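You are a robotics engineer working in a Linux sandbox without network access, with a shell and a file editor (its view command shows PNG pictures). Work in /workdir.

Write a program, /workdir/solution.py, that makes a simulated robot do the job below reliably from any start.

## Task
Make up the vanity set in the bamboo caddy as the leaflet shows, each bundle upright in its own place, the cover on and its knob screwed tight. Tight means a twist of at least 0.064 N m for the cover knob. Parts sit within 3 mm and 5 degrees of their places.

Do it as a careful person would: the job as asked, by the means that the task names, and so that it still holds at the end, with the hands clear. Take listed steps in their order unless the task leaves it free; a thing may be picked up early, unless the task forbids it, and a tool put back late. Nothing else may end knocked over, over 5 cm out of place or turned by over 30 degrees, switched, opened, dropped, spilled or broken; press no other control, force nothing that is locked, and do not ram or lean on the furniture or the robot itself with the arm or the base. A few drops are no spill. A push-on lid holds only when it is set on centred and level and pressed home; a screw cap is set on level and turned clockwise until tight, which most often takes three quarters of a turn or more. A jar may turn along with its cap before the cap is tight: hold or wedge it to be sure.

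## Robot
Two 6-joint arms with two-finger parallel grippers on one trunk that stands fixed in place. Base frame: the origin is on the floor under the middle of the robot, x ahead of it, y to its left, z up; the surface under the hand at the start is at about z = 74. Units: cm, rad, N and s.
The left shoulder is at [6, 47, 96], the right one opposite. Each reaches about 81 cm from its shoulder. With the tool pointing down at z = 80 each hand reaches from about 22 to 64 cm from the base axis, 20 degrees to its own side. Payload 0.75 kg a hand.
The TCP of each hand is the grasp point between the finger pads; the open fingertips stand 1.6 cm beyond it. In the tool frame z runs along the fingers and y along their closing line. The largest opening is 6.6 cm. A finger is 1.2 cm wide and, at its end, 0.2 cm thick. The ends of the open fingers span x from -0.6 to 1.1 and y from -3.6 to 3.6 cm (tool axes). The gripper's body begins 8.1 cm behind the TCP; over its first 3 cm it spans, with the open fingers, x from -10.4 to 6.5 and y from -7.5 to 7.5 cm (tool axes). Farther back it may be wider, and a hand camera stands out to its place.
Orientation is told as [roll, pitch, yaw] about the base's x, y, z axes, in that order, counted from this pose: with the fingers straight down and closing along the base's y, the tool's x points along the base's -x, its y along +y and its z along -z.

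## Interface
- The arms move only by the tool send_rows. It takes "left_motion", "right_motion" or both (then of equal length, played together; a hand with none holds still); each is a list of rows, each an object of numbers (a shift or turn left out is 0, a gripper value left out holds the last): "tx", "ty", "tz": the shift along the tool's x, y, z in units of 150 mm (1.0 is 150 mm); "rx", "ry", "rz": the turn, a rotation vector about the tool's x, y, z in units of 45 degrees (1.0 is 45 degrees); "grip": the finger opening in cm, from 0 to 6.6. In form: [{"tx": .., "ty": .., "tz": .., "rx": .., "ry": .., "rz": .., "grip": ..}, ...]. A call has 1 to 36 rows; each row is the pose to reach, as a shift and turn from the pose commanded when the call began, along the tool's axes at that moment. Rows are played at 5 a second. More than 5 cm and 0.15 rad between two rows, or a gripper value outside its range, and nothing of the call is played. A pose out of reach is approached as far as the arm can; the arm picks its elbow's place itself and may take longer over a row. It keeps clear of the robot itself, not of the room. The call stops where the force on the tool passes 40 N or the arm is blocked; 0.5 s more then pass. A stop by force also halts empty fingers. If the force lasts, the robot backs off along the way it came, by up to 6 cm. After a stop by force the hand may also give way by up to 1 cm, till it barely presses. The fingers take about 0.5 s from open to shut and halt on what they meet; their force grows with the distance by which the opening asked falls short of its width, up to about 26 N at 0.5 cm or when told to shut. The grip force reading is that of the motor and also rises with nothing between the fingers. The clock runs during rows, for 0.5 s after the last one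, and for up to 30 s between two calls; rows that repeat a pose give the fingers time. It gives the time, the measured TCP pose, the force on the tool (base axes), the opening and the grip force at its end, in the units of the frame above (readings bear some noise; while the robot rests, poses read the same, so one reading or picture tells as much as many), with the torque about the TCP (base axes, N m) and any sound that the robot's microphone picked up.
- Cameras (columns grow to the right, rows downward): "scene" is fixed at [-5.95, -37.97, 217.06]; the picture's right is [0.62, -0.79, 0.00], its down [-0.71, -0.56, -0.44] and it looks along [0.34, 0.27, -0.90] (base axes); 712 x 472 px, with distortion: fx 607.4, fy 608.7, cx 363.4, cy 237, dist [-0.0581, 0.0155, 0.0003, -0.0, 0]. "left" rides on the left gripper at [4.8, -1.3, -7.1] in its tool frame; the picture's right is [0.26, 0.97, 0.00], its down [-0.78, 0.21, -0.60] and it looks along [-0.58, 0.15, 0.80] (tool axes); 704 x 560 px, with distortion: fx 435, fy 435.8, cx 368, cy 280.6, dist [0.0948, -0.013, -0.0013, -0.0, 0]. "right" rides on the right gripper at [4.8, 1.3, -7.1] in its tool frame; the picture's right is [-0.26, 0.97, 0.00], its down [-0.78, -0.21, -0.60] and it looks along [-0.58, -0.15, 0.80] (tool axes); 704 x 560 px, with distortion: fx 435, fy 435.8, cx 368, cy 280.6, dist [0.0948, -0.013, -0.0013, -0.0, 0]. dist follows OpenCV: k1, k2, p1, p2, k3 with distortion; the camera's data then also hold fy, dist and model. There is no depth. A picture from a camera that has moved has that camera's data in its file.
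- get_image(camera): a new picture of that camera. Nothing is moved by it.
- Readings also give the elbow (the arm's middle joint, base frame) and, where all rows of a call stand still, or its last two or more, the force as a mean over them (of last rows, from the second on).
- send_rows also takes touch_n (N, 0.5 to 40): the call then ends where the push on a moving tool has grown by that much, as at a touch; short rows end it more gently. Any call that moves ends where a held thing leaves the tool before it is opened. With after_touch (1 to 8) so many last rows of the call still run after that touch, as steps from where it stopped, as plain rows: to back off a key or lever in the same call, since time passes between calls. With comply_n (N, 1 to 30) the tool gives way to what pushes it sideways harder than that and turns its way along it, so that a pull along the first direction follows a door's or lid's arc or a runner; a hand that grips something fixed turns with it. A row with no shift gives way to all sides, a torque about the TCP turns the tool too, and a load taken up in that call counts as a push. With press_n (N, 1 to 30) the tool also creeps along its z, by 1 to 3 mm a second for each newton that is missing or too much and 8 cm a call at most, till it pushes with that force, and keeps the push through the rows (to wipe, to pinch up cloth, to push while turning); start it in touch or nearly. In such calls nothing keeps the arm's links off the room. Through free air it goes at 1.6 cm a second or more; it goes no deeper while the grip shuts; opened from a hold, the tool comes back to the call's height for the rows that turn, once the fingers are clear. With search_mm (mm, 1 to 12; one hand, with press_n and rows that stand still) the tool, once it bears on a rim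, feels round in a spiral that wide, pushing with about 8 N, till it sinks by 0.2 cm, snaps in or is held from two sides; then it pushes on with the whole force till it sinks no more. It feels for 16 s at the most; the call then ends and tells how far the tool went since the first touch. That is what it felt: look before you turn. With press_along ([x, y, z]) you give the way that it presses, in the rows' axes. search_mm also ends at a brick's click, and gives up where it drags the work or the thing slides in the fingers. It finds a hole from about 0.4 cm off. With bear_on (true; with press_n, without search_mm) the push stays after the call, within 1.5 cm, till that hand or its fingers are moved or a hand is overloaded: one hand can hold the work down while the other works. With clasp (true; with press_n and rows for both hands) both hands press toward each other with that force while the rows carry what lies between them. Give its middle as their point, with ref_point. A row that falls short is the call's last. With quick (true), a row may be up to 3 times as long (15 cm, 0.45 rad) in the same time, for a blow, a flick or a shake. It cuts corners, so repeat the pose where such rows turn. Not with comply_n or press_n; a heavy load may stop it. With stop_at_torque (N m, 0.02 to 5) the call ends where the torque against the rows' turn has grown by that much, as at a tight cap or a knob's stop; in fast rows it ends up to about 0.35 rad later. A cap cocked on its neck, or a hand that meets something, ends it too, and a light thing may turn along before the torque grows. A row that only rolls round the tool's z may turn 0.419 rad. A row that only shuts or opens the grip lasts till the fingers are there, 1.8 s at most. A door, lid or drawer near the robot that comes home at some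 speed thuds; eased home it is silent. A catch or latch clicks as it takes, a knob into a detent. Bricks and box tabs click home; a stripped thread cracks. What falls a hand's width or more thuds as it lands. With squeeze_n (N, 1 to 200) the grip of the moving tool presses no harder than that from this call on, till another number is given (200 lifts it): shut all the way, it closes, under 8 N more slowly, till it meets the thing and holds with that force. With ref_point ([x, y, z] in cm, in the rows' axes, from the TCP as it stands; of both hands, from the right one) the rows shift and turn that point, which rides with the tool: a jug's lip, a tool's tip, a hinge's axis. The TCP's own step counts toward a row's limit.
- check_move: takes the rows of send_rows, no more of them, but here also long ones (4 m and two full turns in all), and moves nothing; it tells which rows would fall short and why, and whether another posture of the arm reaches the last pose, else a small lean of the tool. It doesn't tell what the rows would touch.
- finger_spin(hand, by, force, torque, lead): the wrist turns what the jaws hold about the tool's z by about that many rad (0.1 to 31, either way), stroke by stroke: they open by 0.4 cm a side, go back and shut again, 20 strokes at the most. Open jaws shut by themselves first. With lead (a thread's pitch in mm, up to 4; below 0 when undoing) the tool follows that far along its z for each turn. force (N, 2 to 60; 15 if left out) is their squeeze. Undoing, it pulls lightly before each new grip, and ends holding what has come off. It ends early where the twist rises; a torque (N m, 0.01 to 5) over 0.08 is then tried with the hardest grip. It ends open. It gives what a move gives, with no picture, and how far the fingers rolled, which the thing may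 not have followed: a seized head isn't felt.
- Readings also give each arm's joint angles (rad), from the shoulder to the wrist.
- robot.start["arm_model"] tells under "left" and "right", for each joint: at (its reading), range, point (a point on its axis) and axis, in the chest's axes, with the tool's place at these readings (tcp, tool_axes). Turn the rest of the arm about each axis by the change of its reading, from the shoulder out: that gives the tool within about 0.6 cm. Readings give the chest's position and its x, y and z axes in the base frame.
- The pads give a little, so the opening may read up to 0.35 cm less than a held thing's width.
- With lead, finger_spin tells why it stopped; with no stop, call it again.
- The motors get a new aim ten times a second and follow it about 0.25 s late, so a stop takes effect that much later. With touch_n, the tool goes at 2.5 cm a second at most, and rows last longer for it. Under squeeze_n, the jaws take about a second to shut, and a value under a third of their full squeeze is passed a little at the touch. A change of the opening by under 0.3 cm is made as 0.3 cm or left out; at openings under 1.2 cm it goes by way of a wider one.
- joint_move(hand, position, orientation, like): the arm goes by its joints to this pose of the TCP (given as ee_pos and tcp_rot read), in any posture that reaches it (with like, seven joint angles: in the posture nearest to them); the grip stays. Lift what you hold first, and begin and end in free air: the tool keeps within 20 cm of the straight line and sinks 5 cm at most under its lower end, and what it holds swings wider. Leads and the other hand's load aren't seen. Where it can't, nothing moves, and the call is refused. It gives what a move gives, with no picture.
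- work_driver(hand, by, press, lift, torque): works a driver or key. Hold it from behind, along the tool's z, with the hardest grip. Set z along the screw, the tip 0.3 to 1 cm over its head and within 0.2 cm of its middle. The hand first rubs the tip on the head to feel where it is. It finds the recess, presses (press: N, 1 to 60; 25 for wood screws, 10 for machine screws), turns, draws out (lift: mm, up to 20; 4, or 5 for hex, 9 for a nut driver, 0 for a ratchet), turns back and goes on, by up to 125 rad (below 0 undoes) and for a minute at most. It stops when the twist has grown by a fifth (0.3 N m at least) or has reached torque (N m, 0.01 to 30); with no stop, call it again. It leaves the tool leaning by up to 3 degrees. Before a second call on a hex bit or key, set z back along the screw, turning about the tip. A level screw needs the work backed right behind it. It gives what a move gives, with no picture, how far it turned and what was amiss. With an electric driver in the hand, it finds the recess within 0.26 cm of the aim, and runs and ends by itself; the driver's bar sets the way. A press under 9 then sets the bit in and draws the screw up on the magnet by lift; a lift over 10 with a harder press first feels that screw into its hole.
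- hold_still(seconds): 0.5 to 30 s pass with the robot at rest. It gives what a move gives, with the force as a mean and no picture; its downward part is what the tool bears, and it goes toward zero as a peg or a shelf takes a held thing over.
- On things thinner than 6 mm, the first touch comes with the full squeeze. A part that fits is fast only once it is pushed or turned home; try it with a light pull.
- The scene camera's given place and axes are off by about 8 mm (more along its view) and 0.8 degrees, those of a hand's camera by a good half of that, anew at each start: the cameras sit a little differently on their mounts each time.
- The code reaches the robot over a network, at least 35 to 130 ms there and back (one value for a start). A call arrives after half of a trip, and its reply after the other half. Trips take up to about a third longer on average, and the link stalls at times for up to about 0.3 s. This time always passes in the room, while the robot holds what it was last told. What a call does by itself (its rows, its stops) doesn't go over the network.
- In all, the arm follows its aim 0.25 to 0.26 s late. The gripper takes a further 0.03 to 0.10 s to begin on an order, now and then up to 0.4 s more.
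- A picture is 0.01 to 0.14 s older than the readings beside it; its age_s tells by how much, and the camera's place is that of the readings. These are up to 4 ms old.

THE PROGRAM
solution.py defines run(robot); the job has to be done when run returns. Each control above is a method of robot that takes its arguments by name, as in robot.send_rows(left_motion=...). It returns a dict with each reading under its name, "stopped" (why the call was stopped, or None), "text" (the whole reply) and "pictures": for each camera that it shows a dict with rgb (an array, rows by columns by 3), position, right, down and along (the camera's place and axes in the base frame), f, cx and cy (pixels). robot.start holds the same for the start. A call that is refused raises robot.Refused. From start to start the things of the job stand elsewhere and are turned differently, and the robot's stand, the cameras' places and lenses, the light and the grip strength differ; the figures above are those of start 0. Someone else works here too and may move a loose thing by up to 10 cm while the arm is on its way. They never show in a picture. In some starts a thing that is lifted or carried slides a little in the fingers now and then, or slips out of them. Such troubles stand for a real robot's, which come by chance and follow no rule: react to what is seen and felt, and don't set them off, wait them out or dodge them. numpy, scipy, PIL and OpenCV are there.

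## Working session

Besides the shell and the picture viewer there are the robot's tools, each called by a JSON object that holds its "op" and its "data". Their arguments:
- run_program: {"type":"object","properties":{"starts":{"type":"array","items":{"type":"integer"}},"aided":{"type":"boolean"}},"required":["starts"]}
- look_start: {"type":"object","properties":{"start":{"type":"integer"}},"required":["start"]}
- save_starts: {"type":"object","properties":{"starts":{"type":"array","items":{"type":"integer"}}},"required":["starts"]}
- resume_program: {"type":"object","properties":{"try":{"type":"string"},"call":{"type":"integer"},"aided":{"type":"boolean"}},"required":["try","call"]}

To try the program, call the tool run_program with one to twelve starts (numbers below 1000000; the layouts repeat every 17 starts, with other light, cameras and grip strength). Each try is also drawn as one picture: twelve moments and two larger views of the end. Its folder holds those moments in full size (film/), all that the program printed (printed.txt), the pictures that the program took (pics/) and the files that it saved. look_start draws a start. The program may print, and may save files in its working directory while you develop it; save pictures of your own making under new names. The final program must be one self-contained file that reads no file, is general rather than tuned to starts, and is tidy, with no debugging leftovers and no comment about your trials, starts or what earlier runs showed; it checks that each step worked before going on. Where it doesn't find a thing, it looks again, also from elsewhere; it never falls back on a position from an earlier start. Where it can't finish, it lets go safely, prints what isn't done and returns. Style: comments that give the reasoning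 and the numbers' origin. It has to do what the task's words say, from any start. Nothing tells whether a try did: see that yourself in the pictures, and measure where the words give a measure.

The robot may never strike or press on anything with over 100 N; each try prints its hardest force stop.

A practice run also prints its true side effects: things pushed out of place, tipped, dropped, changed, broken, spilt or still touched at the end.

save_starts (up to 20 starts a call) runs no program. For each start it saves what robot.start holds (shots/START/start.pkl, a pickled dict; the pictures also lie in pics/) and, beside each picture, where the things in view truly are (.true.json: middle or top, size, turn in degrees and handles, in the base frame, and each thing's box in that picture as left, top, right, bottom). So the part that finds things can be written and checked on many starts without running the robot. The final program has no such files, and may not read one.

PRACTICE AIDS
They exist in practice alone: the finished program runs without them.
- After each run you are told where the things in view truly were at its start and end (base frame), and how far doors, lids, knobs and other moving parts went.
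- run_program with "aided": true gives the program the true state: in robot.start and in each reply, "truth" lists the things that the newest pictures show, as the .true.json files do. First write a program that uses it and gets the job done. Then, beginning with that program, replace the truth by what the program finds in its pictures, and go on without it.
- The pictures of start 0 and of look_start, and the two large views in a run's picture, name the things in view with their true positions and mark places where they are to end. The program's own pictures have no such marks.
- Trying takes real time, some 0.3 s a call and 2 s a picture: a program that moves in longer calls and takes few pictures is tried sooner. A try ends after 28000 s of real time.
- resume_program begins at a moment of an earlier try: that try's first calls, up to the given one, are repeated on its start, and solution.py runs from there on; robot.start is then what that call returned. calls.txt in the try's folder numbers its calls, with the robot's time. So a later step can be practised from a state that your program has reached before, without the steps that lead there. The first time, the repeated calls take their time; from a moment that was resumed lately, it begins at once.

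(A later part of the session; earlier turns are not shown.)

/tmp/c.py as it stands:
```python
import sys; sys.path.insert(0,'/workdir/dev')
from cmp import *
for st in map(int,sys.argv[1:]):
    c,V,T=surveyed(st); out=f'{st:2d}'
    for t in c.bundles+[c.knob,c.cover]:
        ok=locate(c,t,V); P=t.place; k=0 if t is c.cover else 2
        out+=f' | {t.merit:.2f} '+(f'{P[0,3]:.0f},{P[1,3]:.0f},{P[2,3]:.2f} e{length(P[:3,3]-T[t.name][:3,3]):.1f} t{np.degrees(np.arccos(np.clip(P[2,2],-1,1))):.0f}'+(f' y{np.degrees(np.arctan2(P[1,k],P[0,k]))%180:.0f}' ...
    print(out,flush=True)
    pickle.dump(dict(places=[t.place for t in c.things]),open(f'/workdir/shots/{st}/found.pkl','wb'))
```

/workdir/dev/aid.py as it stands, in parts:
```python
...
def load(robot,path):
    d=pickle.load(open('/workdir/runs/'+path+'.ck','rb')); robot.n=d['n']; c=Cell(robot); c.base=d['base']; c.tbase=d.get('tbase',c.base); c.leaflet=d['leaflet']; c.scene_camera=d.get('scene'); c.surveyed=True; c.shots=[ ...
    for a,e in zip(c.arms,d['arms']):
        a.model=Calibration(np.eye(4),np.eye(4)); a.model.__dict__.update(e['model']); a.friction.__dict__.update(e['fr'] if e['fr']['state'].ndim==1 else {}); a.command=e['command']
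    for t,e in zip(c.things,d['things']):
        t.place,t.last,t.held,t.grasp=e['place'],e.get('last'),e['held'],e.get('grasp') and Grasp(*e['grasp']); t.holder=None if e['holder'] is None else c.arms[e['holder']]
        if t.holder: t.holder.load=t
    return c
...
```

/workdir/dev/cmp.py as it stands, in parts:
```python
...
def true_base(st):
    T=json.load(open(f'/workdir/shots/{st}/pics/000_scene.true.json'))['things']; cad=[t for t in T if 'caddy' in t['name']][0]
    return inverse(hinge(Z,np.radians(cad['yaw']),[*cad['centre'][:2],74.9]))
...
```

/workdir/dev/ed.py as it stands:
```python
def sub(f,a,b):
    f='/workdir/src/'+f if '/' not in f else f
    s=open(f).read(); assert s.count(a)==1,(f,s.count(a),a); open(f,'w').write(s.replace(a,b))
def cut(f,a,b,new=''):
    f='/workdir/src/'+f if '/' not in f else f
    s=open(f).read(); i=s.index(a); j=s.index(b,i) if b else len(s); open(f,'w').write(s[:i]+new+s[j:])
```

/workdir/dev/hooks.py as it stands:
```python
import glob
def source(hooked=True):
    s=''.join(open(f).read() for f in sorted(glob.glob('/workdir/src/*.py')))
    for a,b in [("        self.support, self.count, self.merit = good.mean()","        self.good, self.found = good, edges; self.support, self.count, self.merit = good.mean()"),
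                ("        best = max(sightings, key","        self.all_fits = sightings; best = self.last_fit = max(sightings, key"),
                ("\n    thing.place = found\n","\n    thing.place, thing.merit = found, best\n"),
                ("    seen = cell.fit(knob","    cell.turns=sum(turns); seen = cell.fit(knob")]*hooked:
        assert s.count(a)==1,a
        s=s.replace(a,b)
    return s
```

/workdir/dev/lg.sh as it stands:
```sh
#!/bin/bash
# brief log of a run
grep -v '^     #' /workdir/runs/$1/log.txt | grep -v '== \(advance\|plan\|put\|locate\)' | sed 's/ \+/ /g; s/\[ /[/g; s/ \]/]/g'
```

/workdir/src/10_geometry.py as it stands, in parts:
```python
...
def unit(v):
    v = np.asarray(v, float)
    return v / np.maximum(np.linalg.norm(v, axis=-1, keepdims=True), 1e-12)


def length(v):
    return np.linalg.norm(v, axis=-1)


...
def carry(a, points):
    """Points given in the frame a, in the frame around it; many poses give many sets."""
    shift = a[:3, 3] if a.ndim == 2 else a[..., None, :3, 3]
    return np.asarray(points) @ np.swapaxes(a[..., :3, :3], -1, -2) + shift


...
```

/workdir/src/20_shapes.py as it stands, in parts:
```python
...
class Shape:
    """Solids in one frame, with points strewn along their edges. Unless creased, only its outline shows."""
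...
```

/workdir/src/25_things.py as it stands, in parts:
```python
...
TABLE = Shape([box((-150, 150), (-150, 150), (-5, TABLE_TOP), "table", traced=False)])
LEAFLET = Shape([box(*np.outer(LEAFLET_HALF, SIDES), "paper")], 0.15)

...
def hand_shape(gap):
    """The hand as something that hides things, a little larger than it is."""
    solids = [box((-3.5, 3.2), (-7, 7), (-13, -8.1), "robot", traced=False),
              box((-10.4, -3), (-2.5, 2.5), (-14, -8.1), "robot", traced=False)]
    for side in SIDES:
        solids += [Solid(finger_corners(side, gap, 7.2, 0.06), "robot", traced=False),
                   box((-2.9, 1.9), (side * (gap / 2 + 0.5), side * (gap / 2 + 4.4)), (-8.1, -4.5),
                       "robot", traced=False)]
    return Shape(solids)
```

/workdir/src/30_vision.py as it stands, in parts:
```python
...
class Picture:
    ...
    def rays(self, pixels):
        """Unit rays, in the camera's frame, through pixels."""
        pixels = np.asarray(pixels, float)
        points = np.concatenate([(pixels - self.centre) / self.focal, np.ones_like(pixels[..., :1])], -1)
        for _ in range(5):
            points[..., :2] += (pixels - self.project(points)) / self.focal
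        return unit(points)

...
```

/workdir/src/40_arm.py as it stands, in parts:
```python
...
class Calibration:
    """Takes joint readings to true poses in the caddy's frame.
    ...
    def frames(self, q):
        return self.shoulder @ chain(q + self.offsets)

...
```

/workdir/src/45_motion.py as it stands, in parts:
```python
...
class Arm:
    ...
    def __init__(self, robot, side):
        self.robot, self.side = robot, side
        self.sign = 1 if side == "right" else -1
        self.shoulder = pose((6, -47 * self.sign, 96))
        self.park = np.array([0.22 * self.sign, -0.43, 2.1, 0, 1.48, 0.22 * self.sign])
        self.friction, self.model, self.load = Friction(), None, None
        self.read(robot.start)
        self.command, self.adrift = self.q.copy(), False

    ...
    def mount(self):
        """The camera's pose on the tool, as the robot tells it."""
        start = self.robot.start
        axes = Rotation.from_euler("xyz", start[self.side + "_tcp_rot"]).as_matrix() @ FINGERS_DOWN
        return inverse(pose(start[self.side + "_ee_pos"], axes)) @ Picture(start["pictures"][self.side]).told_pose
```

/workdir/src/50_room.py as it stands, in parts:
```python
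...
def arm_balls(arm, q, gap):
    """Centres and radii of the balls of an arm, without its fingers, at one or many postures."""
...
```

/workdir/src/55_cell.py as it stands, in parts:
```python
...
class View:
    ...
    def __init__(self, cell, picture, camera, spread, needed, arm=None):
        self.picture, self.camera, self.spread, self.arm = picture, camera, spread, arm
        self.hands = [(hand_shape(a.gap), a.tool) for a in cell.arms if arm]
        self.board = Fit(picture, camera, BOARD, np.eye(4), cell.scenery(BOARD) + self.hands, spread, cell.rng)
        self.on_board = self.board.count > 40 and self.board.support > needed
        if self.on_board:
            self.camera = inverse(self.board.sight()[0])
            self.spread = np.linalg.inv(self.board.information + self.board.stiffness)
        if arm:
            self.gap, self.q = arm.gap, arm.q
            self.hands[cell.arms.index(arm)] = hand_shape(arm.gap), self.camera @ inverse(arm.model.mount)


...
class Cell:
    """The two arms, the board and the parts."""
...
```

View /tmp/s.png

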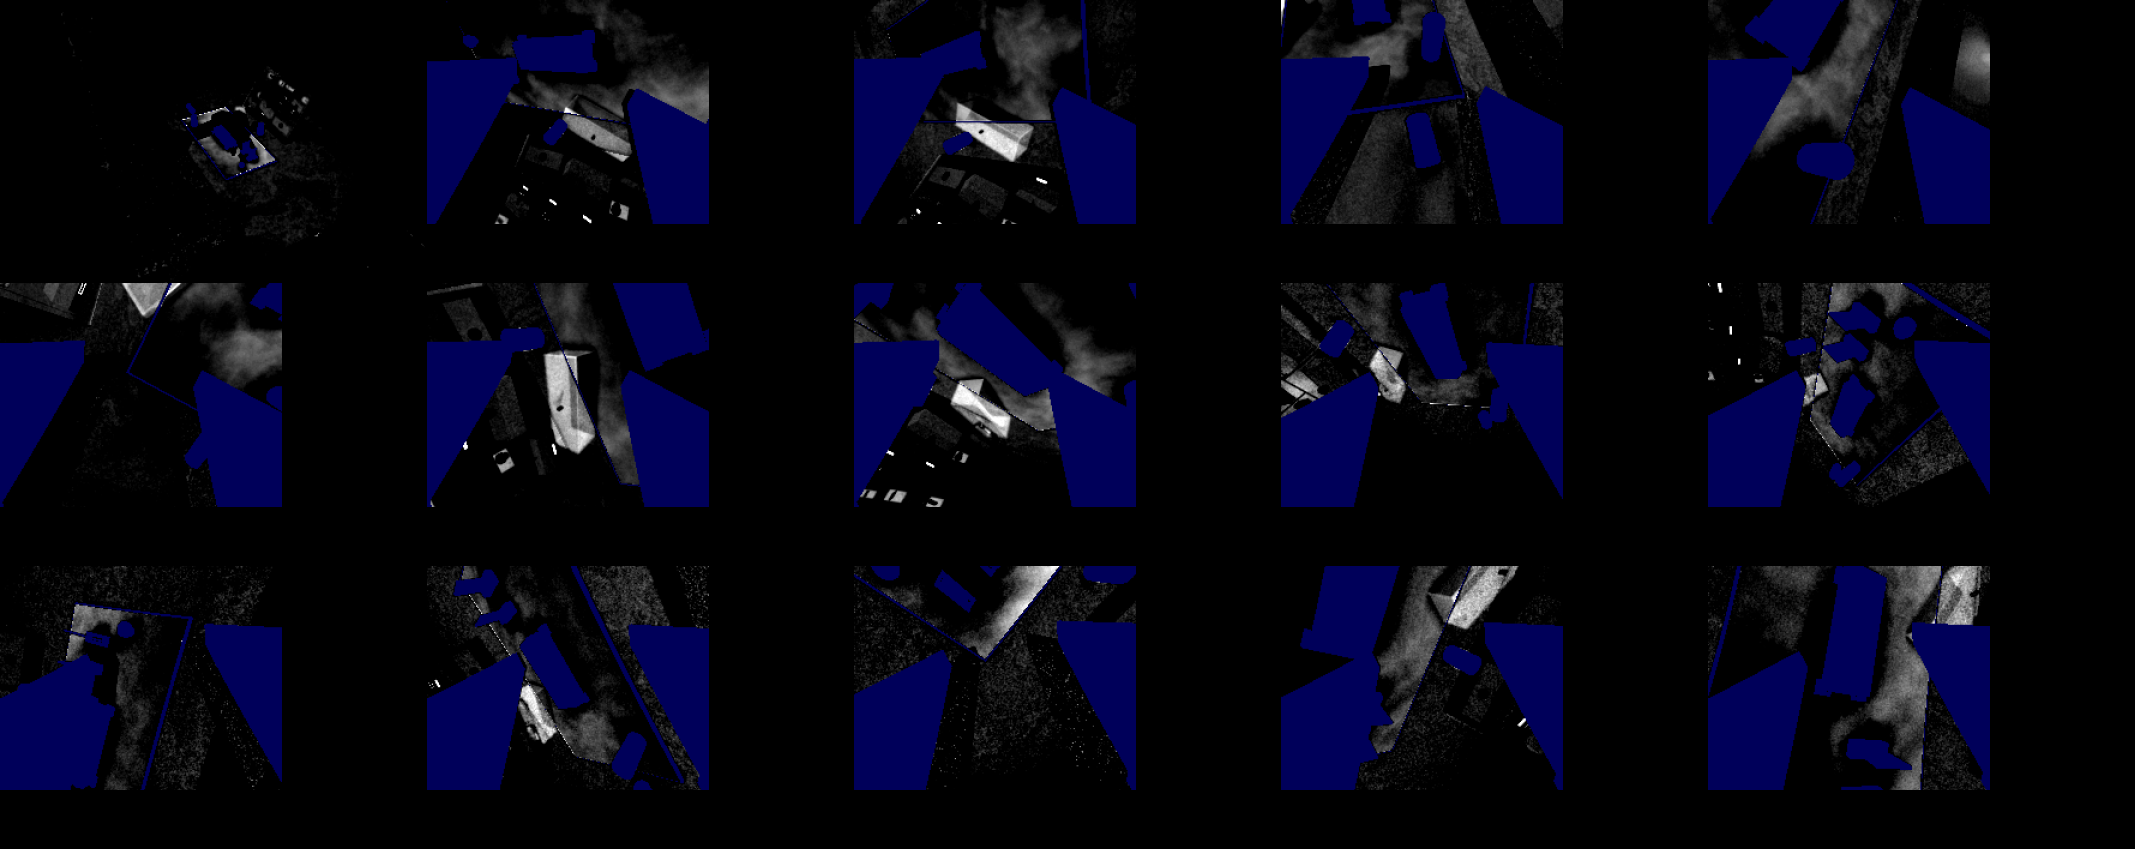

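```bash
cd /workdir && export OMP_NUM_THREADS=1 OPENBLAS_NUM_THREADS=1; cat > /tmp/a.py <<'E'
import sys; sys.path.insert(0,'/workdir/dev')
from cmp import *
import types
for st in list(range(17))+list(range(50,70)):
    class R: start=pickle.load(open(f'/workdir/shots/{st}/start.pkl','rb'))
    c=Cell(R); B=true_base(st); eye=carry(B,R.start['pictures']['scene']['position'])
    P=np.array([(x,y,0) for x in np.linspace(-28,28,15) for y in np.linspace(-14,16,8)]); rays=unit(P-eye); out=f'{st} {np.round(R.start["pictures"]["scene"]["position"])}'
    for a in c.arms:
        a.model=Calibration(B@a.shoulder,a.mount())
        def hid(q):
            C,Rr=arm_balls(a,q,6.6); return (length(np.cross(rays[:,None],C-eye))<Rr+1).any(1).mean()
        out+=f' | q0 {a.q[0]*a.sign:5.2f} {hid(a.q):.2f}; '+' '.join('%.2f'%hid(a.park*[w/.22,1,1,1,1,1]) for w in (.22,-.2,-.6,-1))
    print(out)
E
python3 /tmp/a.py
```

```text
0 [ -6. -38. 217.] | q0  1.04 0.02; 0.00 0.00 0.00 0.00 | q0 -0.81 0.00; 0.03 0.00 0.00 0.00
1 [ 36.   8. 177.] | q0  0.91 0.12; 0.00 0.00 0.00 0.00 | q0  0.67 0.03; 0.00 0.00 0.00 0.00
2 [ 38.  -3. 175.] | q0  0.90 0.07; 0.00 0.00 0.00 0.00 | q0  0.74 0.15; 0.00 0.00 0.00 0.00
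3 [ 32. -27. 172.] | q0  0.90 0.04; 0.00 0.00 0.00 0.00 | q0  0.92 0.28; 0.00 0.00 0.00 0.00
4 [ 21.  21. 169.] | q0  0.92 0.38; 0.00 0.00 0.00 0.00 | q0  0.88 0.04; 0.00 0.00 0.00 0.00
5 [ -5.   1. 208.] | q0  0.61 0.08; 0.00 0.00 0.00 0.00 | q0  0.99 0.29; 0.00 0.00 0.00 0.00
6 [ 11. -14. 207.] | q0  0.70 0.04; 0.00 0.00 0.00 0.00 | q0  0.91 0.27; 0.00 0.00 0.00 0.00
7 [ 32. -10. 178.] | q0  1.11 0.18; 0.00 0.00 0.00 0.00 | q0  0.64 0.03; 0.00 0.00 0.00 0.00
8 [ 12.  11. 178.] | q0  0.71 0.27; 0.00 0.00 0.00 0.00 | q0  0.94 0.14; 0.00 0.00 0.00 0.00
9 [ 42.  12. 173.] | q0  0.94 0.08; 0.00 0.00 0.00 0.00 | q0  0.86 0.00; 0.00 0.00 0.00 0.00
10 [-33. -70. 192.] | q0  1.05 0.00; 0.00 0.00 0.00 0.00 | q0 -0.84 0.19; 0.33 0.25 0.18 0.17
11 [ 23.  -1. 176.] | q0  0.75 0.19; 0.00 0.00 0.00 0.00 | q0  1.05 0.18; 0.00 0.00 0.00 0.00
12 [ 32. -19. 188.] | q0  1.05 0.01; 0.00 0.00 0.00 0.00 | q0 -0.83 0.00; 0.00 0.00 0.00 0.00
13 [  5.  -7. 208.] | q0  0.44 0.02; 0.00 0.00 0.00 0.00 | q0  1.11 0.30; 0.00 0.00 0.00 0.00
14 [  8.  21. 169.] | q0  0.67 0.15; 0.00 0.00 0.00 0.00 | q0  1.07 0.09; 0.00 0.00 0.00 0.00
15 [ 22.  23. 172.] | q0  0.87 0.36; 0.00 0.00 0.00 0.00 | q0  0.74 0.01; 0.00 0.00 0.00 0.00
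16 [ 17. -30. 207.] | q0  0.92 0.14; 0.00 0.00 0.00 0.00 | q0  0.92 0.27; 0.00 0.00 0.00 0.00
50 [  8.  15. 208.] | q0  0.92 0.30; 0.00 0.00 0.00 0.00 | q0  0.88 0.14; 0.00 0.00 0.00 0.00
51 [ 31.  17. 172.] | q0  0.94 0.22; 0.00 0.00 0.00 0.00 | q0  0.90 0.18; 0.00 0.00 0.00 0.00
52 [ 36.  34. 172.] | q0  0.89 0.09; 0.00 0.00 0.00 0.00 | q0  0.89 0.00; 0.00 0.00 0.00 0.00
53 [ 14. -33. 184.] | q0  0.92 0.04; 0.00 0.00 0.00 0.00 | q0 -0.85 0.00; 0.00 0.00 0.00 0.00
54 [  5. -24. 205.] | q0  0.88 0.09; 0.00 0.00 0.00 0.00 | q0  0.90 0.32; 0.00 0.00 0.00 0.00
55 [ 18.   5. 172.] | q0  1.06 0.26; 0.00 0.00 0.00 0.00 | q0  0.46 0.03; 0.00 0.00 0.00 0.00
56 [  7.  -3. 212.] | q0  0.38 0.00; 0.00 0.00 0.00 0.00 | q0  0.96 0.26; 0.00 0.00 0.00 0.00
57 [ 17. -14. 171.] | q0  0.76 0.14; 0.00 0.00 0.00 0.00 | q0  1.05 0.34; 0.00 0.00 0.00 0.00
58 [ 11.   2. 210.] | q0  0.99 0.31; 0.00 0.00 0.00 0.00 | q0  0.29 0.00; 0.00 0.00 0.00 0.00
59 [ 20. -85. 163.] | q0  0.88 0.00; 0.00 0.00 0.00 0.00 | q0 -0.62 0.02; 0.42 0.18 0.01 0.00
60 [ 24. -34. 188.] | q0  1.05 0.00; 0.00 0.00 0.00 0.00 | q0 -0.84 0.00; 0.00 0.00 0.00 0.00
61 [ 40.  22. 174.] | q0  1.06 0.03; 0.00 0.00 0.00 0.00 | q0  0.44 0.00; 0.00 0.00 0.00 0.00
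62 [ 14.   4. 210.] | q0  0.90 0.28; 0.00 0.00 0.00 0.00 | q0  0.89 0.17; 0.00 0.00 0.00 0.00
63 [ 14. -50. 182.] | q0  1.05 0.00; 0.00 0.00 0.00 0.00 | q0 -0.83 0.00; 0.06 0.00 0.00 0.00
64 [ 22.  -4. 176.] | q0  0.46 0.00; 0.00 0.00 0.00 0.00 | q0  1.00 0.36; 0.00 0.00 0.00 0.00
65 [ 25.  35. 171.] | q0  0.36 0.22; 0.03 0.00 0.00 0.00 | q0  0.99 0.12; 0.00 0.00 0.00 0.00
66 [ 17.  10. 173.] | q0  1.04 0.37; 0.00 0.00 0.00 0.00 | q0  1.06 0.23; 0.00 0.00 0.00 0.00
67 [ 17.  24. 171.] | q0  1.06 0.42; 0.00 0.00 0.00 0.00 | q0  0.73 0.02; 0.00 0.00 0.00 0.00
68 [ 31.  20. 172.] | q0  0.92 0.24; 0.00 0.00 0.00 0.00 | q0  0.88 0.05; 0.00 0.00 0.00 0.00
69 [ 15. -27. 206.] | q0  0.89 0.10; 0.00 0.00 0.00 0.00 | q0  0.92 0.27; 0.00 0.00 0.00 0.00
```

```bash
cd /workdir && export OMP_NUM_THREADS=1 OPENBLAS_NUM_THREADS=1; PYTHONPATH=dev python3 - <<'E'
from ed import *
sub('45_motion.py',"""        self.park = np.array([0.22 * self.sign, -0.43, 2.1, 0, 1.48, 0.22 * self.sign])
""","""        # It rests folded; under a scene camera on its own side it also turns away from the table.
        waist = self.sign * (-0.7 if self.sign * robot.start["pictures"]["scene"]["position"][1] < -40 else 0.22)
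        self.park = np.array([waist, -0.43, 2.1, 0, 1.48, waist])
""")
sub('25_things.py',"""LEAFLET = Shape(""","""LIMB = Shape([box((-4, 4), (-4, 4), (-4, 34), "robot", traced=False)])
LEAFLET = Shape(""")
sub('25_things.py',"""              box((-10.4, -3), (-2.5, 2.5), (-14, -8.1), "robot", traced=False)]
""","""              box((-10.4, -3), (-2.5, 2.5), (-14, -8.1), "robot", traced=False),
              box((-3.2, 3.2), (-3.2, 3.2), (-23, -13), "robot", traced=False)]
""")
sub('55_cell.py',"""        self.hands = [(hand_shape(a.gap), a.tool) for a in cell.arms if arm]
""","""        self.hands = [(hand_shape(a.gap), a.tool) for a in cell.arms]
        self.hands += [(LIMB, frame) for a in cell.arms if not arm for frame in a.model.frames(a.q)[1:3]]
""")
E
(python3 /tmp/c.py 0 1 2 3 4 5 6 7 8 > /tmp/c1.txt &  python3 /tmp/c.py 9 10 11 12 13 14 15 16 > /tmp/c2.txt; wait); cat /tmp/c1.txt /tmp/c2.txt
```

```text
 0 | 0.32 -25,0,3.75 e0.1 t0 | 0.52 17,19,1.36 e0.1 t101 y90 | 0.34 10,-8,3.75 e0.1 t0 | 0.49 -16,-4,1.30 e0.0 t0 | 0.53 2,14,2.90 e0.0 t0 y165
 1 | 0.39 -15,-8,3.75 e0.1 t0 | 0.46 -19,21,0.92 e0.2 t90 y92 | 0.38 -7,-14,3.75 e0.1 t0 | 0.49 19,-9,1.30 e0.2 t0 | 0.56 8,15,2.90 e0.1 t0 y5
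 2 | 0.39 -7,-12,3.75 e0.1 t0 | 0.55 -18,9,3.45 e0.1 t0 | 0.36 -19,-9,3.75 e0.1 t0 | 0.51 7,-11,1.30 e0.1 t0 | 0.57 -4,11,2.90 e0.1 t0 y160
 3 | 0.39 -12,-12,3.75 e0.1 t0 | 0.59 -16,15,3.45 e0.1 t0 | 0.33 -17,4,3.75 e0.1 t0 | 0.47 15,-12,1.30 e0.1 t0 | 0.57 0,10,2.90 e0.1 t0 y180
 4 | 0.41 -23,-4,3.75 e0.1 t0 | 0.59 -16,10,3.45 e0.1 t0 | 0.45 7,-13,3.75 e0.1 t0 | 0.58 -4,-12,1.30 e0.1 t0 | 0.54 -0,15,2.90 e0.1 t0 y19
 5 | 0.40 5,-10,3.75 e0.1 t0 | 0.63 -20,13,3.45 e0.1 t0 | 0.46 -24,-11,3.75 e0.2 t0 | 0.45 -18,-15,0.40 e0.1 t0 | 0.50 -3,15,2.90 e0.1 t0 y34
 6 | 0.37 -35,-5,0.92 e0.1 t90 y4 | 0.52 4,21,2.55 e0.1 t0 | 0.40 -18,-10,3.75 e0.1 t0 | 0.52 24,-3,1.30 e0.0 t0 | 0.51 -9,16,2.90 e0.1 t0 y153
 7 | 0.39 -6,-9,3.75 e0.1 t0 | 0.57 14,15,3.45 e0.1 t0 | 0.35 15,-6,3.75 e0.2 t0 | 0.51 26,3,1.30 e0.2 t0 | 0.49 -4,12,2.90 e0.2 t0 y174
 8 | 0.32 -11,-20,0.92 e0.1 t90 y89 | 0.41 -34,11,0.92 e0.1 t90 y2 | 0.33 4,-9,3.75 e0.1 t0 | 0.52 18,-1,1.30 e0.1 t0 | 0.60 28,12,2.42 e0.3 t9 y84
 9 | 0.34 -7,-9,3.75 e0.1 t0 | 0.62 -18,11,3.45 e0.2 t0 | 0.40 -26,2,3.75 e0.1 t0 | 0.52 12,-6,1.30 e0.0 t0 | 0.54 4,10,2.90 e0.2 t0 y10
10 | 0.38 -35,-5,0.92 e0.1 t90 y3 | 0.62 -22,9,3.45 e0.1 t0 | 0.33 -18,-8,3.75 e0.1 t0 | 0.51 12,-12,1.30 e0.0 t0 | 0.55 7,14,2.90 e0.2 t0 y158
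11 | 0.37 -22,0,3.75 e0.1 t0 | 0.58 17,16,3.45 e0.1 t0 | 0.34 2,-12,3.75 e0.1 t0 | 0.46 30,1,0.40 e0.0 t0 | 0.52 -14,13,2.90 e0.2 t0 y20
12 | 0.31 -11,-21,0.92 e0.1 t90 y88 | 0.52 -19,19,2.55 e0.2 t0 | 0.34 1,-8,3.75 e0.1 t0 | 0.48 -17,-12,1.30 e0.1 t0 | 0.50 1,12,2.90 e0.1 t0 y153
13 | 0.39 -18,1,3.75 e0.2 t0 | 0.48 -13,11,3.45 e0.2 t0 | 0.42 -14,-13,3.75 e0.2 t0 | 0.57 -3,-8,1.30 e0.1 t0 | 0.52 16,16,2.90 e0.2 t0 y154
14 | 0.40 -21,2,3.75 e0.1 t0 | 0.49 0,22,0.92 e0.0 t90 y94 | 0.34 -17,-8,3.75 e0.1 t0 | 0.60 16,-1,1.30 e0.1 t0 | 0.48 -0,10,2.90 e0.1 t0 y0
15 | 0.40 -22,-4,3.75 e0.2 t0 | 0.60 -14,15,3.45 e0.1 t0 | 0.34 9,-13,3.75 e0.2 t0 | 0.60 17,-1,1.30 e0.2 t0 | 0.49 -0,10,2.90 e0.3 t0 y0
16 | 0.42 -14,4,3.75 e0.1 t0 | 0.59 -14,14,3.45 e0.1 t0 | 0.40 -16,-10,3.75 e0.1 t0 | 0.50 15,-19,0.40 e0.1 t180 | 0.46 5,16,2.90 e0.1 t0 y6
```

```bash
cd /workdir && dev/lg.sh 030_start46 | sed -n 1,140p | cut -c1-170
```

```text
 -> 0.54 [20.95 4.96 3.6] tilt(0.0,0.0) yaw -1.6
 -> 0.54 [15. 4.94 3.6] tilt(0.0,0.0) yaw -0.1
 -> 0.35 [-10.77 -20.5 0.92] tilt(0.3,-57.3) yaw -89.7
 -> 0.58 [-19.09 19.24 2.55] tilt(-0.0,-0.0) yaw -66.9
 -> 0.35 [1.49 -7.8 3.75] tilt(-0.0,0.0) yaw -86.2
 -> 0.49 [-17.22 -11.84 1.3] tilt(-0.0,0.0) yaw 13.8
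 -> 0.50 [0.71 11.92 2.9] tilt(-0.0,-0.0) yaw -27.0
 -> right 2.0 w4.3 30u 30u goal
== take left divider #35 t87
v001 #37 left ok0 B0.9 T108/0.78 d0.03/2 [20.96 4.98 3.58] tilt(-0.1,0.1) yaw 0.3 | true [21.09 4.9 3.6] tilt 0 yaw 0
v002 #39 left ok0 B0.8 T113/0.69 d0.01/0 [20.97 4.98 3.58] tilt(-0.1,0.3) yaw 0.5 | true [21.09 4.9 3.6] tilt 0 yaw 0
 -> right 1.6 w4.3 30u 30u goal
== insert_divider left divider #47 t137
v003 #51 left ok0 B0.8 T98/0.78 B0.8 T112/0.83 d0.17/2 [-2.55 -0.09 8.42] tilt(0.1,-2.1) yaw -1.0 | true [-2.61 -0.16 8.5] tilt 2 yaw -1
v004 #57 left ok0 B0.8 T120/0.72 B0.8 T109/0.82 d0.04/0 [-2.51 -0.57 8.07] tilt(-0.1,-11.7) yaw -0.2 | true [-2.53 -0.57 8.1] tilt 11 yaw 0
v005 #64 left ok0 B0.8 T73/0.74 B0.7 T110/0.85 d0.03/0 [-2.43 -0.01 5.94] tilt(0.0,-1.6) yaw 0.1 | true [-2.5 0.03 6.1] tilt 1 yaw 0
v006 #68 left ok0 B0.8 T41/0.83 B0.8 T75/0.60 d0.08/1 [-2.54 0.02 3.83] tilt(0.8,0.3) yaw 0.4 | true [-2.5 0.03 3.9] tilt 1 yaw 0
== seen_at_rest left divider #71 t175
v007 #73 left ok0 B0.9 T57/0.91 B0.8 T87/0.93 d0.11/1 [-2.45 0.06 3.85] tilt(-0.3,-0.3) yaw 0.6 | true [-2.5 0.03 3.9] tilt 0 yaw 0
 -> right 1.4 w4.3 30u 30u goal
== take right divider #73 t175
v008 #76 right ok0 B0.8 T95/0.91 d0.04/0 [14.99 4.97 3.58] tilt(0.0,0.2) yaw 0.2 | true [15.08 4.92 3.6] tilt 0 yaw 0
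v009 #78 right ok0 B0.8 T114/0.69 d0.02/0 [14.98 4.98 3.57] tilt(-0.0,0.3) yaw 0.5 | true [15.08 4.92 3.6] tilt 0 yaw 0
 -> right 0.9 w4.3 30u 30u goal
== insert_divider right divider #84 t196
v010 #88 right ok2 B0.8 T107/0.89 B0.7 T89/0.69 d0.12/2 [2.42 -0.3 8.54] tilt(0.5,1.3) yaw -0.2 | true [2.5 -0.13 8.7] tilt 1 yaw -1
v011 #92 right ok2 B0.8 T106/0.85 B0.8 T129/0.44 d0.09/0 [2.48 -0.77 8.2] tilt(0.1,-11.2) yaw 0.3 | true [2.47 -0.73 8.3] tilt 12 yaw 0
v012 #104 right ok2 B0.8 T100/0.80 B0.7 T67/0.60 d0.07/1 [2.5 -0.2 5.78] tilt(-0.0,-2.3) yaw 0.3 | true [2.6 -0.14 5.9] tilt 3 yaw 0
v013 #108 right ok0 B0.8 T41/0.83 B0.7 T69/0.68 d0.05/1 [2.35 -0.02 3.87] tilt(0.5,0.1) yaw -0.4 | true [2.51 0.07 4.] tilt 2 yaw 0
== seen_at_rest right divider #111 t235
v014 #113 right ok0 B0.8 T54/0.96 B0.8 T79/0.92 d0.23/1 [2.57 0.01 3.86] tilt(-0.5,-0.3) yaw -0.1 | true [2.61 0.06 3.9] tilt 0 yaw 0
 -> left 3.0 w3.7 30d 60u goal
== take pink bundle #113 t235
v015 #116 pink ok1 B0.8 T204/0.64 d0.13/2 [-10.84 -20.61 0.92] tilt(1.8,57.3) yaw 88.2 | true [-10.89 -20.46 0.9] tilt 90 yaw 177
v016 #118 pink ok0 B0.8 T169/0.68 d0.03/1 [-10.86 -20.62 0.91] tilt(2.5,57.2) yaw 87.5 | true [-10.89 -20.46 0.9] tilt 90 yaw 177
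 -> left 2.0 w3.7 30d 60u goal
== insert_bundle pink bundle #124 t259
v017 #129 pink ok2 B0.9 T142/0.74 B0.8 T132/0.84 d0.12/4 [-4.89 -0.04 12.27] tilt(-3.6,-0.1) yaw 0.3 | true [-4.8 0.05 12.3] tilt 4 yaw -56
v018 #133 pink ok0 B0.9 T213/0.69 B0.8 T137/0.68 d0.05/1 [-4.94 -0.13 8.55] tilt(-0.3,1.1) yaw 0.3 | true [-4.81 -0.05 8.5] tilt 1 yaw -56
v019 #138 pink ok0 B0.9 T151/0.75 B0.6 T139/0.71 d0.02/1 [-5.02 0.07 5.09] tilt(-0.1,0.5) yaw 0.5 | true [-5. 0.16 5.] tilt 1 yaw -56
== seen_at_rest pink bundle #142 t288
v020 #144 pink ok0 B0.9 T146/0.68 B0.6 T141/0.82 d0.08/0 [-5. 0.06 4.37] tilt(0.1,-0.3) yaw 0.3 | true [-4.9 0.16 4.3] tilt 0 yaw -57
== seen_at_rest pink bundle #145 t292
v021 #147 pink ok2 B0.9 T184/0.73 B0.8 T167/0.72 d0.01/1 [-5. 0.05 4.36] tilt(-0.7,0.2) yaw 0.3 | true [-4.9 0.16 4.3] tilt 0 yaw -57
 -> NONE
!! no arm can bring the pad stack to its place
== recover #147 t292
== seek pad stack #149 t297
 -> 0.57 [-19.11 19.22 2.55] tilt(-0.0,-0.0) yaw 17.0
 -> left 8.2 w3.7 52u 52u stop [-12. -10. 3.45] tilt(0.0,0.0) yaw -30.0
== take pad stack #160 t324
v022 #162 pad s ok0 B1.0 T115/0.94 d0.08/0 [-19.05 19.26 2.53] tilt(-0.2,-0.3) yaw 47.0 | true [-18.91 19.42 2.5] tilt 0 yaw 169
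v023 #164 pad s ok0 B1.0 T111/0.95 d0.01/0 [-19.05 19.27 2.52] tilt(-0.3,-0.3) yaw 46.6 | true [-18.91 19.42 2.5] tilt 0 yaw 169
 -> left 5.5 w3.7 52u 52u stop [-12. -10. 3.45] tilt(0.0,0.0) yaw -30.0
== set_down pad stack #169 t345
v024 #173 pad s ok2 B0.9 T136/0.91 B0.7 T153/0.79 d0.14/1 [-12.12 -9.94 6.03] tilt(-0.1,0.1) yaw -28.9 | true [-12.13 -9.78 6.1] tilt 0 yaw 92
v025 #177 pad s ok1 B0.9 T119/0.90 B0.8 T123/0.87 d0.02/1 [-11.96 -9.96 3.26] tilt(-0.0,-0.7) yaw -29.8 | true [-11.93 -9.79 3.5] tilt 0 yaw 91
== seen_at_rest pad stack #179 t366
v026 #181 pad s ok0 B0.9 T142/0.92 B0.7 T136/0.90 d0.15/0 [-11.97 -9.9 3.32] tilt(-0.2,0.0) yaw -30.4 | true [-11.93 -9.79 3.4] tilt 0 yaw 91
 -> right 1.9 w3.7 30d 30d goal
== take pad stack #181 t366
v027 #184 pad s ok0 B0.8 T154/0.87 d0.07/0 [-12.03 -9.89 3.3] tilt(-0.4,0.1) yaw -30.7 | true [-11.93 -9.79 3.4] tilt 0 yaw 91
v028 #186 pad s ok0 B0.8 T156/0.87 d0.02/0 [-12.02 -9.89 3.31] tilt(-0.5,0.3) yaw -31.0 | true [-11.93 -9.79 3.4] tilt 0 yaw 91
 -> right 1.5 w3.7 29d 30d goal
== insert_bundle pad stack #191 t386
v029 #195 pad s ok0 B0.8 T141/0.94 B0.8 T162/0.51 d0.26/1 [0.21 0.18 12.59] tilt(-0.2,-1.1) yaw 0.6 | true [0.31 0.18 12.6] tilt 1 yaw 123
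v030 #200 pad s ok2 B0.8 T155/0.61 B0.8 T115/0.89 d0.04/2 [0.01 -0.02 8.38] tilt(0.7,0.5) yaw -1.4 | true [0.1 -0.01 8.5] tilt 2 yaw 122
v031 #208 pad s ok0 B0.8 T55/0.78 B0.8 T64/0.70 d0.07/2 [-0.14 0. 4.63] tilt(1.8,0.2) yaw -0.6 | true [0.01 0.1 4.7] tilt 1 yaw 124
== seen_at_rest pad stack #220 t425
v032 #222 pad s ok1 B0.8 T61/0.92 B0.7 T63/0.79 d0.09/1 [0.09 0.07 3.96] tilt(1.1,-0.5) yaw -0.8 | true [0.2 0.09 4.] tilt 0 yaw 125
== seen_at_rest pad stack #223 t429
v033 #225 pad s ok0 B0.8 T73/0.95 B0.9 T72/0.94 d0.06/1 [0.14 0.07 3.95] tilt(0.2,-0.3) yaw -1.4 | true [0.2 0.09 4.] tilt 0 yaw 125
 -> right 0.4 w3.7 20u 20u goal
== take black bundle #225 t429
v034 #229 black ok0 B0.8 T89/0.52 d0.11/0 [1.44 -7.9 3.74] tilt(-0.0,-0.0) yaw -11.2 | true [1.49 -7.79 3.7] tilt 0 yaw -49
v035 #231 black ok0 B0.9 T70/0.67 d0.03/0 [1.45 -7.87 3.71] tilt(-0.0,-0.0) yaw -11.0 | true [1.49 -7.79 3.7] tilt 0 yaw -49
 -> right 0.2 w3.7 20u 20u goal
== insert_bundle black bundle #236 t455
v036 #240 black ok2 B0.8 T114/0.54 B0.8 T216/0.68 d0.20/1 [5.09 0.05 12.84] tilt(-0.1,-0.5) yaw -14.9 | true [5.11 0.03 12.8] tilt 0 yaw -53
v037 #244 black ok0 B0.8 T162/0.62 B0.8 T108/0.54 d0.02/1 [5.01 0.07 8.72] tilt(-0.4,0.4) yaw -15.2 | true [5.01 0.04 8.7] tilt 1 yaw -53
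v038 #248 black ok2 B0.8 T106/0.53 B0.7 T96/0.55 d0.02/1 [5. 0.07 4.91] tilt(0.2,-0.7) yaw -14.5 | true [5.01 0.04 4.9] tilt 1 yaw -53
== seen_at_rest black bundle #252 t481
v039 #254 black ok0 B0.8 T108/0.57 B0.7 T120/0.61 d0.14/1 [4.88 -0.02 4.38] tilt(-0.6,-0.2) yaw -14.6 | true [5. -0.06 4.3] tilt 0 yaw -53
== seen_at_rest black bundle #255 t484
v040 #257 black ok2 B0.8 T109/0.63 B0.8 T121/0.55 d0.05/0 [4.92 -0.05 4.37] tilt(-0.9,-0.3) yaw -14.7 | true [5. -0.06 4.3] tilt 0 yaw -53
== inspect #257 t484
v041 #263 pink ok0 B0.8 T132/0.63 B0.8 T147/0.66 d0.02/0 [-4.99 0.07 4.36] tilt(-0.4,0.0) yaw 0.2 | true [-4.9 0.16 4.3] tilt 0 yaw -57
v042 #263 pad s ok2 B0.8 T87/0.93 B0.8 T99/0.83 d0.02/1 [0.15 0.07 3.95] tilt(-0.3,-0.5) yaw -1.6 | true [0.2 0.09 4.] tilt 0 yaw 125
v043 #263 black ok0 B0.8 T115/0.57 B0.8 T74/0.72 d0.05/0 [4.93 -0.08 4.34] tilt(-1.0,-0.3) yaw -14.6 | true [5. -0.06 4.3] tilt 0 yaw -53
 -> right 7.6 w0.58 50u 50u stop [6. -10. 2.9] tilt(0.0,0.0) yaw 0.0
== take cover #263 t505
v044 #266 cover ok0 B0.8 T123/0.98 S0.76 d0.04/0 [0.73 11.95 2.91] tilt(0.0,0.0) yaw -27.0 | true [0.83 11.97 2.9] tilt 0 yaw -27
v045 #268 cover ok0 B0.8 T97/0.96 S0.78 d0.02/0 [0.74 11.96 2.92] tilt(0.1,0.0) yaw -27.0 | true [0.83 11.97 2.9] tilt 0 yaw -27
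 -> right 5.6 w0.58 50u 50u stop [6. -10. 2.9] tilt(0.0,0.0) yaw 0.0
== set_down cover #279 t536
!! stopped in row 13 (right hand): the held thing left the tool; the commanded pose is now the measured one
== recover #280 t540
== seek cover #280 t540
 -> 0.55 [2.88 6.59 2.9] tilt(0.0,0.0) yaw 0.2
== inspect #290 t560
v046 #296 pink ok1 B0.8 T130/0.71 B0.8 T129/0.74 d0.56/0 [-5.42 -0.29 4.37] tilt(-0.4,-0.1) yaw 0.2 | true [-5.32 -0.22 4.3] tilt 0 yaw -50
v047 #296 pad s ok0 B0.8 T85/0.96 B0.8 T129/0.95 d0.09/0 [0.15 -0.03 3.94] tilt(-0.4,-0.4) yaw -1.5 | true [0.2 -0.01 4.] tilt 0 yaw 125
v048 #296 black ok0 B0.8 T88/0.75 B0.8 T118/0.71 d0.24/0 [4.84 -0.3 4.32] tilt(-1.0,-0.4) yaw -14.3 | true [4.89 -0.36 4.3] tilt 0 yaw -53
 -> left 2.0 w3.7 38u 38u goal
== take pink bundle #296 t580
v049 #299 pink ok0 B0.7 T158/0.59 d0.02/0 [-5.42 -0.28 4.38] tilt(-0.3,-0.1) yaw 15.3 | true [-5.32 -0.22 4.3] tilt 0 yaw -50
v050 #301 pink ok0 B0.7 T106/0.67 d0.05/0 [-5.39 -0.3 4.41] tilt(-0.3,-0.1) yaw 15.3 | true [-5.32 -0.22 4.3] tilt 0 yaw -50
 -> left 1.2 w3.7 37u 38u goal
== insert_bundle pink bundle #306 t605
v051 #310 pink ok0 B0.8 T176/0.68 B0.7 T71/0.77 d0.10/0 [-4.99 0.04 12.19] tilt(-0.0,0.3) yaw 14.8 | true [-4.9 0.16 12.3] tilt 1 yaw -49
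v052 #318 pink ok0 B0.8 T168/0.77 B0.7 T74/0.70 d0.10/2 [-4.98 0.01 8.35] tilt(-0.0,1.8) yaw 14.5 | true [-4.9 0.16 8.4] tilt 1 yaw -49
v053 #326 pink ok0 B0.8 T93/0.73 B0.6 T70/0.76 d0.05/1 [-4.87 -0.07 5.02] tilt(0.4,-0.4) yaw 14.3 | true [-4.8 0.15 5.] tilt 1 yaw -49
== seen_at_rest pink bundle #333 t638
v054 #335 pink ok1 B0.8 T100/0.63 B0.7 T72/0.90 d0.17/1 [-5.05 0.06 4.42] tilt(-0.5,0.7) yaw 14.8 | true [-5. 0.16 4.3] tilt 0 yaw -49
== seen_at_rest pink bundle #336 t642
v055 #338 pink ok0 B0.9 T146/0.75 B0.7 T167/0.58 d0.04/0 [-5.07 0.08 4.39] tilt(-0.4,0.4) yaw 14.6 | true [-5. 0.16 4.3] tilt 0 yaw -49
 -> right 0.6 w3.7 19u 20u goal
== take black bundle #338 t642
v056 #341 black ok0 B0.8 T88/0.62 d0.04/0 [4.83 -0.34 4.32] tilt(-1.0,-0.5) yaw -14.1 | true [4.89 -0.36 4.3] tilt 0 yaw -53
v057 #343 black ok0 B0.7 T84/0.50 d0.01/0 [4.83 -0.34 4.32] tilt(-1.0,-0.5) yaw -14.3 | true [4.89 -0.36 4.3] tilt 0 yaw -53
 -> right 0.4 w3.7 19u 20u goal
== insert_bundle black bundle #349 t669
v058 #353 black ok0 B0.8 T185/0.75 B0.8 T114/0.52 d0.24/0 [5.31 -0.01 12.37] tilt(-0.4,-0.0) yaw -15.0 | true [5.3 -0.08 12.4] tilt 1 yaw -53
v059 #358 black ok0 B0.8 T151/0.62 B0.8 T112/0.52 d0.02/0 [4.84 0.02 8.64] tilt(-0.4,-0.3) yaw -15.0 | true [4.91 0.04 8.6] tilt 1 yaw -53
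v060 #366 black ok0 B0.8 T83/0.58 B0.7 T110/0.55 d0.07/1 [4.96 0.13 4.96] tilt(-0.1,-0.7) yaw -14.8 | true [5.01 0.04 4.9] tilt 2 yaw -52
== seen_at_rest black bundle #369 t696
v061 #371 black ok0 B0.8 T87/0.67 B0.7 T118/0.60 d0.18/1 [4.81 -0.03 4.39] tilt(-0.5,-0.6) yaw -15.0 | true [4.9 -0.16 4.3] tilt 0 yaw -53
v062 #376 black ok0 B0.8 T83/0.59 B0.7 T111/0.60 d0.11/1 [5.08 -0.03 4.73] tilt(0.2,0.9) yaw -15.1 | true [5.2 -0.07 4.7] tilt 2 yaw -52
== seen_at_rest black bundle #382 t709
v063 #384 black ok0 B0.8 T80/0.60 B0.8 T116/0.62 d0.09/1 [4.95 -0.1 4.37] tilt(-0.1,-0.8) yaw -15.2 | true [5. -0.16 4.3] tilt 0 yaw -52
== seen_at_rest black bundle #385 t713
v064 #387 black ok0 B0.9 T124/0.64 B0.8 T111/0.60 d0.02/1 [4.96 -0.12 4.37] tilt(-0.9,-0.5) yaw -15.3 | true [5. -0.16 4.3] tilt 0 yaw -52
== inspect #387 t713
v065 #393 pink ok0 B0.8 T138/0.57 B0.9 T145/0.72 d0.04/0 [-5.09 0.11 4.38] tilt(-0.2,0.4) yaw 14.8 | true [-5. 0.16 4.3] tilt 0 yaw -49
v066 #393 pad s ok0 B0.8 T115/0.85 B0.9 T87/0.86 d0.01/0 [0.14 -0.02 3.94] tilt(-0.3,-0.5) yaw -1.8 | true [0.19 -0.11 4.] tilt 0 yaw 125
v067 #393 black ok0 B0.8 T94/0.60 B0.9 T82/0.79 d0.05/0 [4.92 -0.13 4.34] tilt(-1.0,-0.6) yaw -15.3 | true [5. -0.16 4.3] tilt 0 yaw -52
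 -> right 5.7 w0.58 35u 35u stop [6. -10. 2.9] tilt(0.0,0.0) yaw -0.0
== take cover #393 t732
v068 #397 cover ok1 B0.8 T192/0.96 S0.04 d0.18/1 [2.88 6.77 2.91] tilt(0.0,-0.0) yaw 0.8 | true [2.88 7.26 2.4] tilt 90 yaw 0
v069 #399 cover ok0 B0.7 T166/0.97 S-0.02 d0.05/0 [2.87 6.81 2.92] tilt(0.0,0.0) yaw 0.7 | true [2.88 7.26 2.4] tilt 90 yaw 0
```

```bash
cd /workdir && grep -A16 '^v045' runs/030_start46/log.txt | cut -c1-200; for r in runs/02[3-9]* runs/030*; do echo $r; grep -A28 'w0.58' $r/log.txt | grep -A3 '== set_down cover' | cut -c1-190 | sed 's/ \+/ /g' | head -4;  grep -A28 'w0.58' $r/log.txt | grep -A9 '== set_down cover' | grep ^v | head -1| cut -c1-190; done
```

```text
v045 #268 cover ok0 B0.8 T97/0.96 S0.78 d0.02/0 [ 0.74 11.96  2.92] tilt(0.1,0.0) yaw -27.0 | true [ 0.83 11.97  2.9 ] tilt 0 yaw -27
     #269 r n6 q2 0.95 lag[ -9   5  12 -31  -7   4] F[-6. -3.  0.] M0.01 gap 3.00 [ 3.45 10.69  9.22] 
     #270 r n3 q2 0.95 lag[ -9  11  -1 -27   0   7] F[2. 1. 0.] M0.04 gap 3.00 [ 3.35 10.48  8.81] 
     #271 r n3 q2 0.95 lag[ -9  40  -1 -31   4  10] F[ 2.  2. -1.] M0.0 gap 3.00 [ 3.38 10.48  8.77] 
     #272 r n3 q2 0.95 lag[ -9  40  -1 -31   2  10] F[ 1.  0. -3.] M-0.02 gap 3.00 [ 3.4  10.52  8.78] 
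     #273 r n3 q2 0.95 lag[ -9  41   0 -32   3  10] F[ 2.  1. -2.] M-0.03 gap 3.00 [ 3.4  10.52  8.78] 
     #274 r n3 q2 0.95 lag[ -9  41   0 -32   3  10] F[ 2.  0. -2.] M0.0 gap 3.00 [ 3.4  10.52  8.78] 
     #275 r n9 q2 0.74 lag[ -8  15   1 -28   3   4] F[-4. -2.  2.] M0.04 gap 3.00 [ 0.96 11.79  7.08] 
     #276 r n3 q2 0.76 lag[  2  40  -1 -28   2   8] F[ 7.  3. -3.] M0.02 gap 3.00 [ 1.13 11.77  6.95] 
     #277 r n3 q2 0.76 lag[  0  37   6 -19   2  -1] F[-0.  1.  0.] M0.01 gap 0.46 [ 1.21 11.73  6.96] 
     #278 r n2 q2 0.76 lag[  0  37   6 -19   2  -1] F[-0.  1. -1.] M0.01 gap 0.46 [ 1.21 11.73  6.96] 
     #279 r n9 q2 0.75 lag[  0  48   2 -26   7   1] F[ 4.  2. -5.] M0.01 gap 0.46 [ 0.77 11.87  5.73] tilt(0.2,0.4) yaw -26.8 
== plan cover #279 t536
  -> right 5.6 w0.58 50u 50u stop [  6.  -10.    2.9] tilt(0.0,0.0) yaw 0.0
== put cover #279 t536
== set_down cover #279 t536
     #280 r n20 q2 1.61 lag[0 0 0 0 0 0] F[ 0. -0.  0.] M-0.04 gap 0.00 [ 3.97 -3.65 13.92] tilt(2.7,-7.8) yaw -4.5 stopped in row 13 (right hand): the held thing left the tool; the commanded pose is 
runs/023_start1
runs/023_start10
runs/023_start16
runs/023_start4
runs/024_start1
== set_down cover #489 t826
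 #490 r n22 q2 1.63 lag[ -5 -1 -4 -10 5 6] F[-0. 0. 0.] M-0.04 gap 0.48 [ 6.04 -10.07 5.11] tilt(-0.1,-0.2) yaw -0.0 
 #491 l n17 q2 1.36 lag[ 4 -2 -2 3 6 -11] F[-3. 3. 1.] M0.01 gap 6.60 [-9.91 -9.21 14.55] 
v092 #493 cover ok0 B0.8 T187/0.82 B0.7 T99/0.98 S0.00 S0.00 d0.04/0 [ 6.03 -10.07 5.05] tilt(-0.4,-0.1) yaw -0.4 | true [ 5.99 -10.13 5. ] tilt 0 yaw 179
v092 #493 cover ok0 B0.8 T187/0.82 B0.7 T99/0.98 S0.00 S0.00 d0.04/0 [  6.03 -10.07   5.05] tilt(-0.4,-0.1) yaw -0.4 | true [  5.99 -10.13   5.  ] tilt 0 yaw 179
runs/024_start10
runs/024_start16
== set_down cover #229 t436
 #230 r n25 q2 1.68 lag[-3 -7 -1 -6 2 7] F[-0. 0. 0.] M-0.03 gap 0.49 [ 0.16 -10.07 5.21] tilt(-0.3,0.0) yaw -0.0 
 #231 l n18 q2 1.99 lag[ 2 -8 9 -8 4 2] F[-2. 1. 2.] M-0.06 gap 6.54 [-17.24 -8.53 14.7 ] 
v040 #233 cover ok1 B0.8 T182/0.88 B0.7 T110/0.91 S0.00 S0.00 d0.45/1 [ 0.03 -9.86 4.83] tilt(-0.5,-0.8) yaw -0.4 | true [ 0.15 -9.91 4.9 ] tilt 0 yaw 0
v040 #233 cover ok1 B0.8 T182/0.88 B0.7 T110/0.91 S0.00 S0.00 d0.45/1 [ 0.03 -9.86  4.83] tilt(-0.5,-0.8) yaw -0.4 | true [ 0.15 -9.91  4.9 ] tilt 0 yaw 0
runs/024_start4
runs/025_start4
runs/026_start4
runs/027_start1
runs/028_start1
runs/029_start21
== set_down cover #262 t530
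 #263 r n25 q2 2.13 lag[-6 -1 -6 -9 -1 6] F[ 0. -0. -1.] M0.07 gap 0.49 [ 12. -10.07 5.02] tilt(-0.3,0.3) yaw 0.3 
 #264 l n29 q2 1.24 lag[ 4 -7 8 6 0 2] F[-5. 3. 0.] M-0.08 gap 6.58 [-4.34 -1.65 19.29] 
v043 #266 cover ok0 B0.9 T192/0.83 B0.6 T99/0.90 S0.00 S0.00 d0.11/1 [12.02 -9.96 5.07] tilt(-0.3,-0.7) yaw 0.1 | true [ 12.03 -10.09 5.1 ] tilt 0 yaw 0
v043 #266 cover ok0 B0.9 T192/0.83 B0.6 T99/0.90 S0.00 S0.00 d0.11/1 [12.02 -9.96  5.07] tilt(-0.3,-0.7) yaw 0.1 | true [ 12.03 -10.09   5.1 ] tilt 0 yaw 0
runs/029_start33
== set_down cover #234 t466
 #235 r n25 q2 1.67 lag[-4 -2 0 -9 1 5] F[-0. -1. -0.] M0.02 gap 0.50 [ 0.21 -10. 5.09] tilt(-0.4,-0.0) yaw 0.0 
 #236 l n28 q2 1.72 lag[ 5 -9 11 -4 0 10] F[-5. 1. 1.] M-0.14 gap 6.58 [-14. 0.52 18.14] 
v038 #238 cover ok1 B0.7 T207/0.65 B0.7 T97/0.87 S0.00 S0.00 d0.39/2 [ 0.16 -9.84 4.74] tilt(-0.2,-1.8) yaw -0.0 | true [ 0.14 -10.21 5. ] tilt 0 yaw 0
v038 #238 cover ok1 B0.7 T207/0.65 B0.7 T97/0.87 S0.00 S0.00 d0.39/2 [ 0.16 -9.84  4.74] tilt(-0.2,-1.8) yaw -0.0 | true [  0.14 -10.21   5.  ] tilt 0 yaw 0
runs/029_start34
runs/029_start36
runs/030_start40
runs/030_start42
runs/030_start46
== set_down cover #279 t536
 #280 r n20 q2 1.61 lag[0 0 0 0 0 0] F[ 0. -0. 0.] M-0.04 gap 0.00 [ 3.97 -3.65 13.92] tilt(2.7,-7.8) yaw -4.5 stopped in row 13 (right hand): the held thing left the tool; the commande
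!! stopped in row 13 (right hand): the held thing left the tool; the commanded pose is now the measured one
== recover #280 t540
runs/030_start48grep: runs/023_start1/log.txt: No such file or directory
grep: runs/023_start1/log.txt: No such file or directory
grep: runs/023_start10/log.txt: No such file or directory
grep: runs/023_start10/log.txt: No such file or directory
grep: runs/023_start16/log.txt: No such file or directory
grep: runs/023_start16/log.txt: No such file or directory
grep: runs/023_start4/log.txt: No such file or directory
grep: runs/023_start4/log.txt: No such file or directory
```

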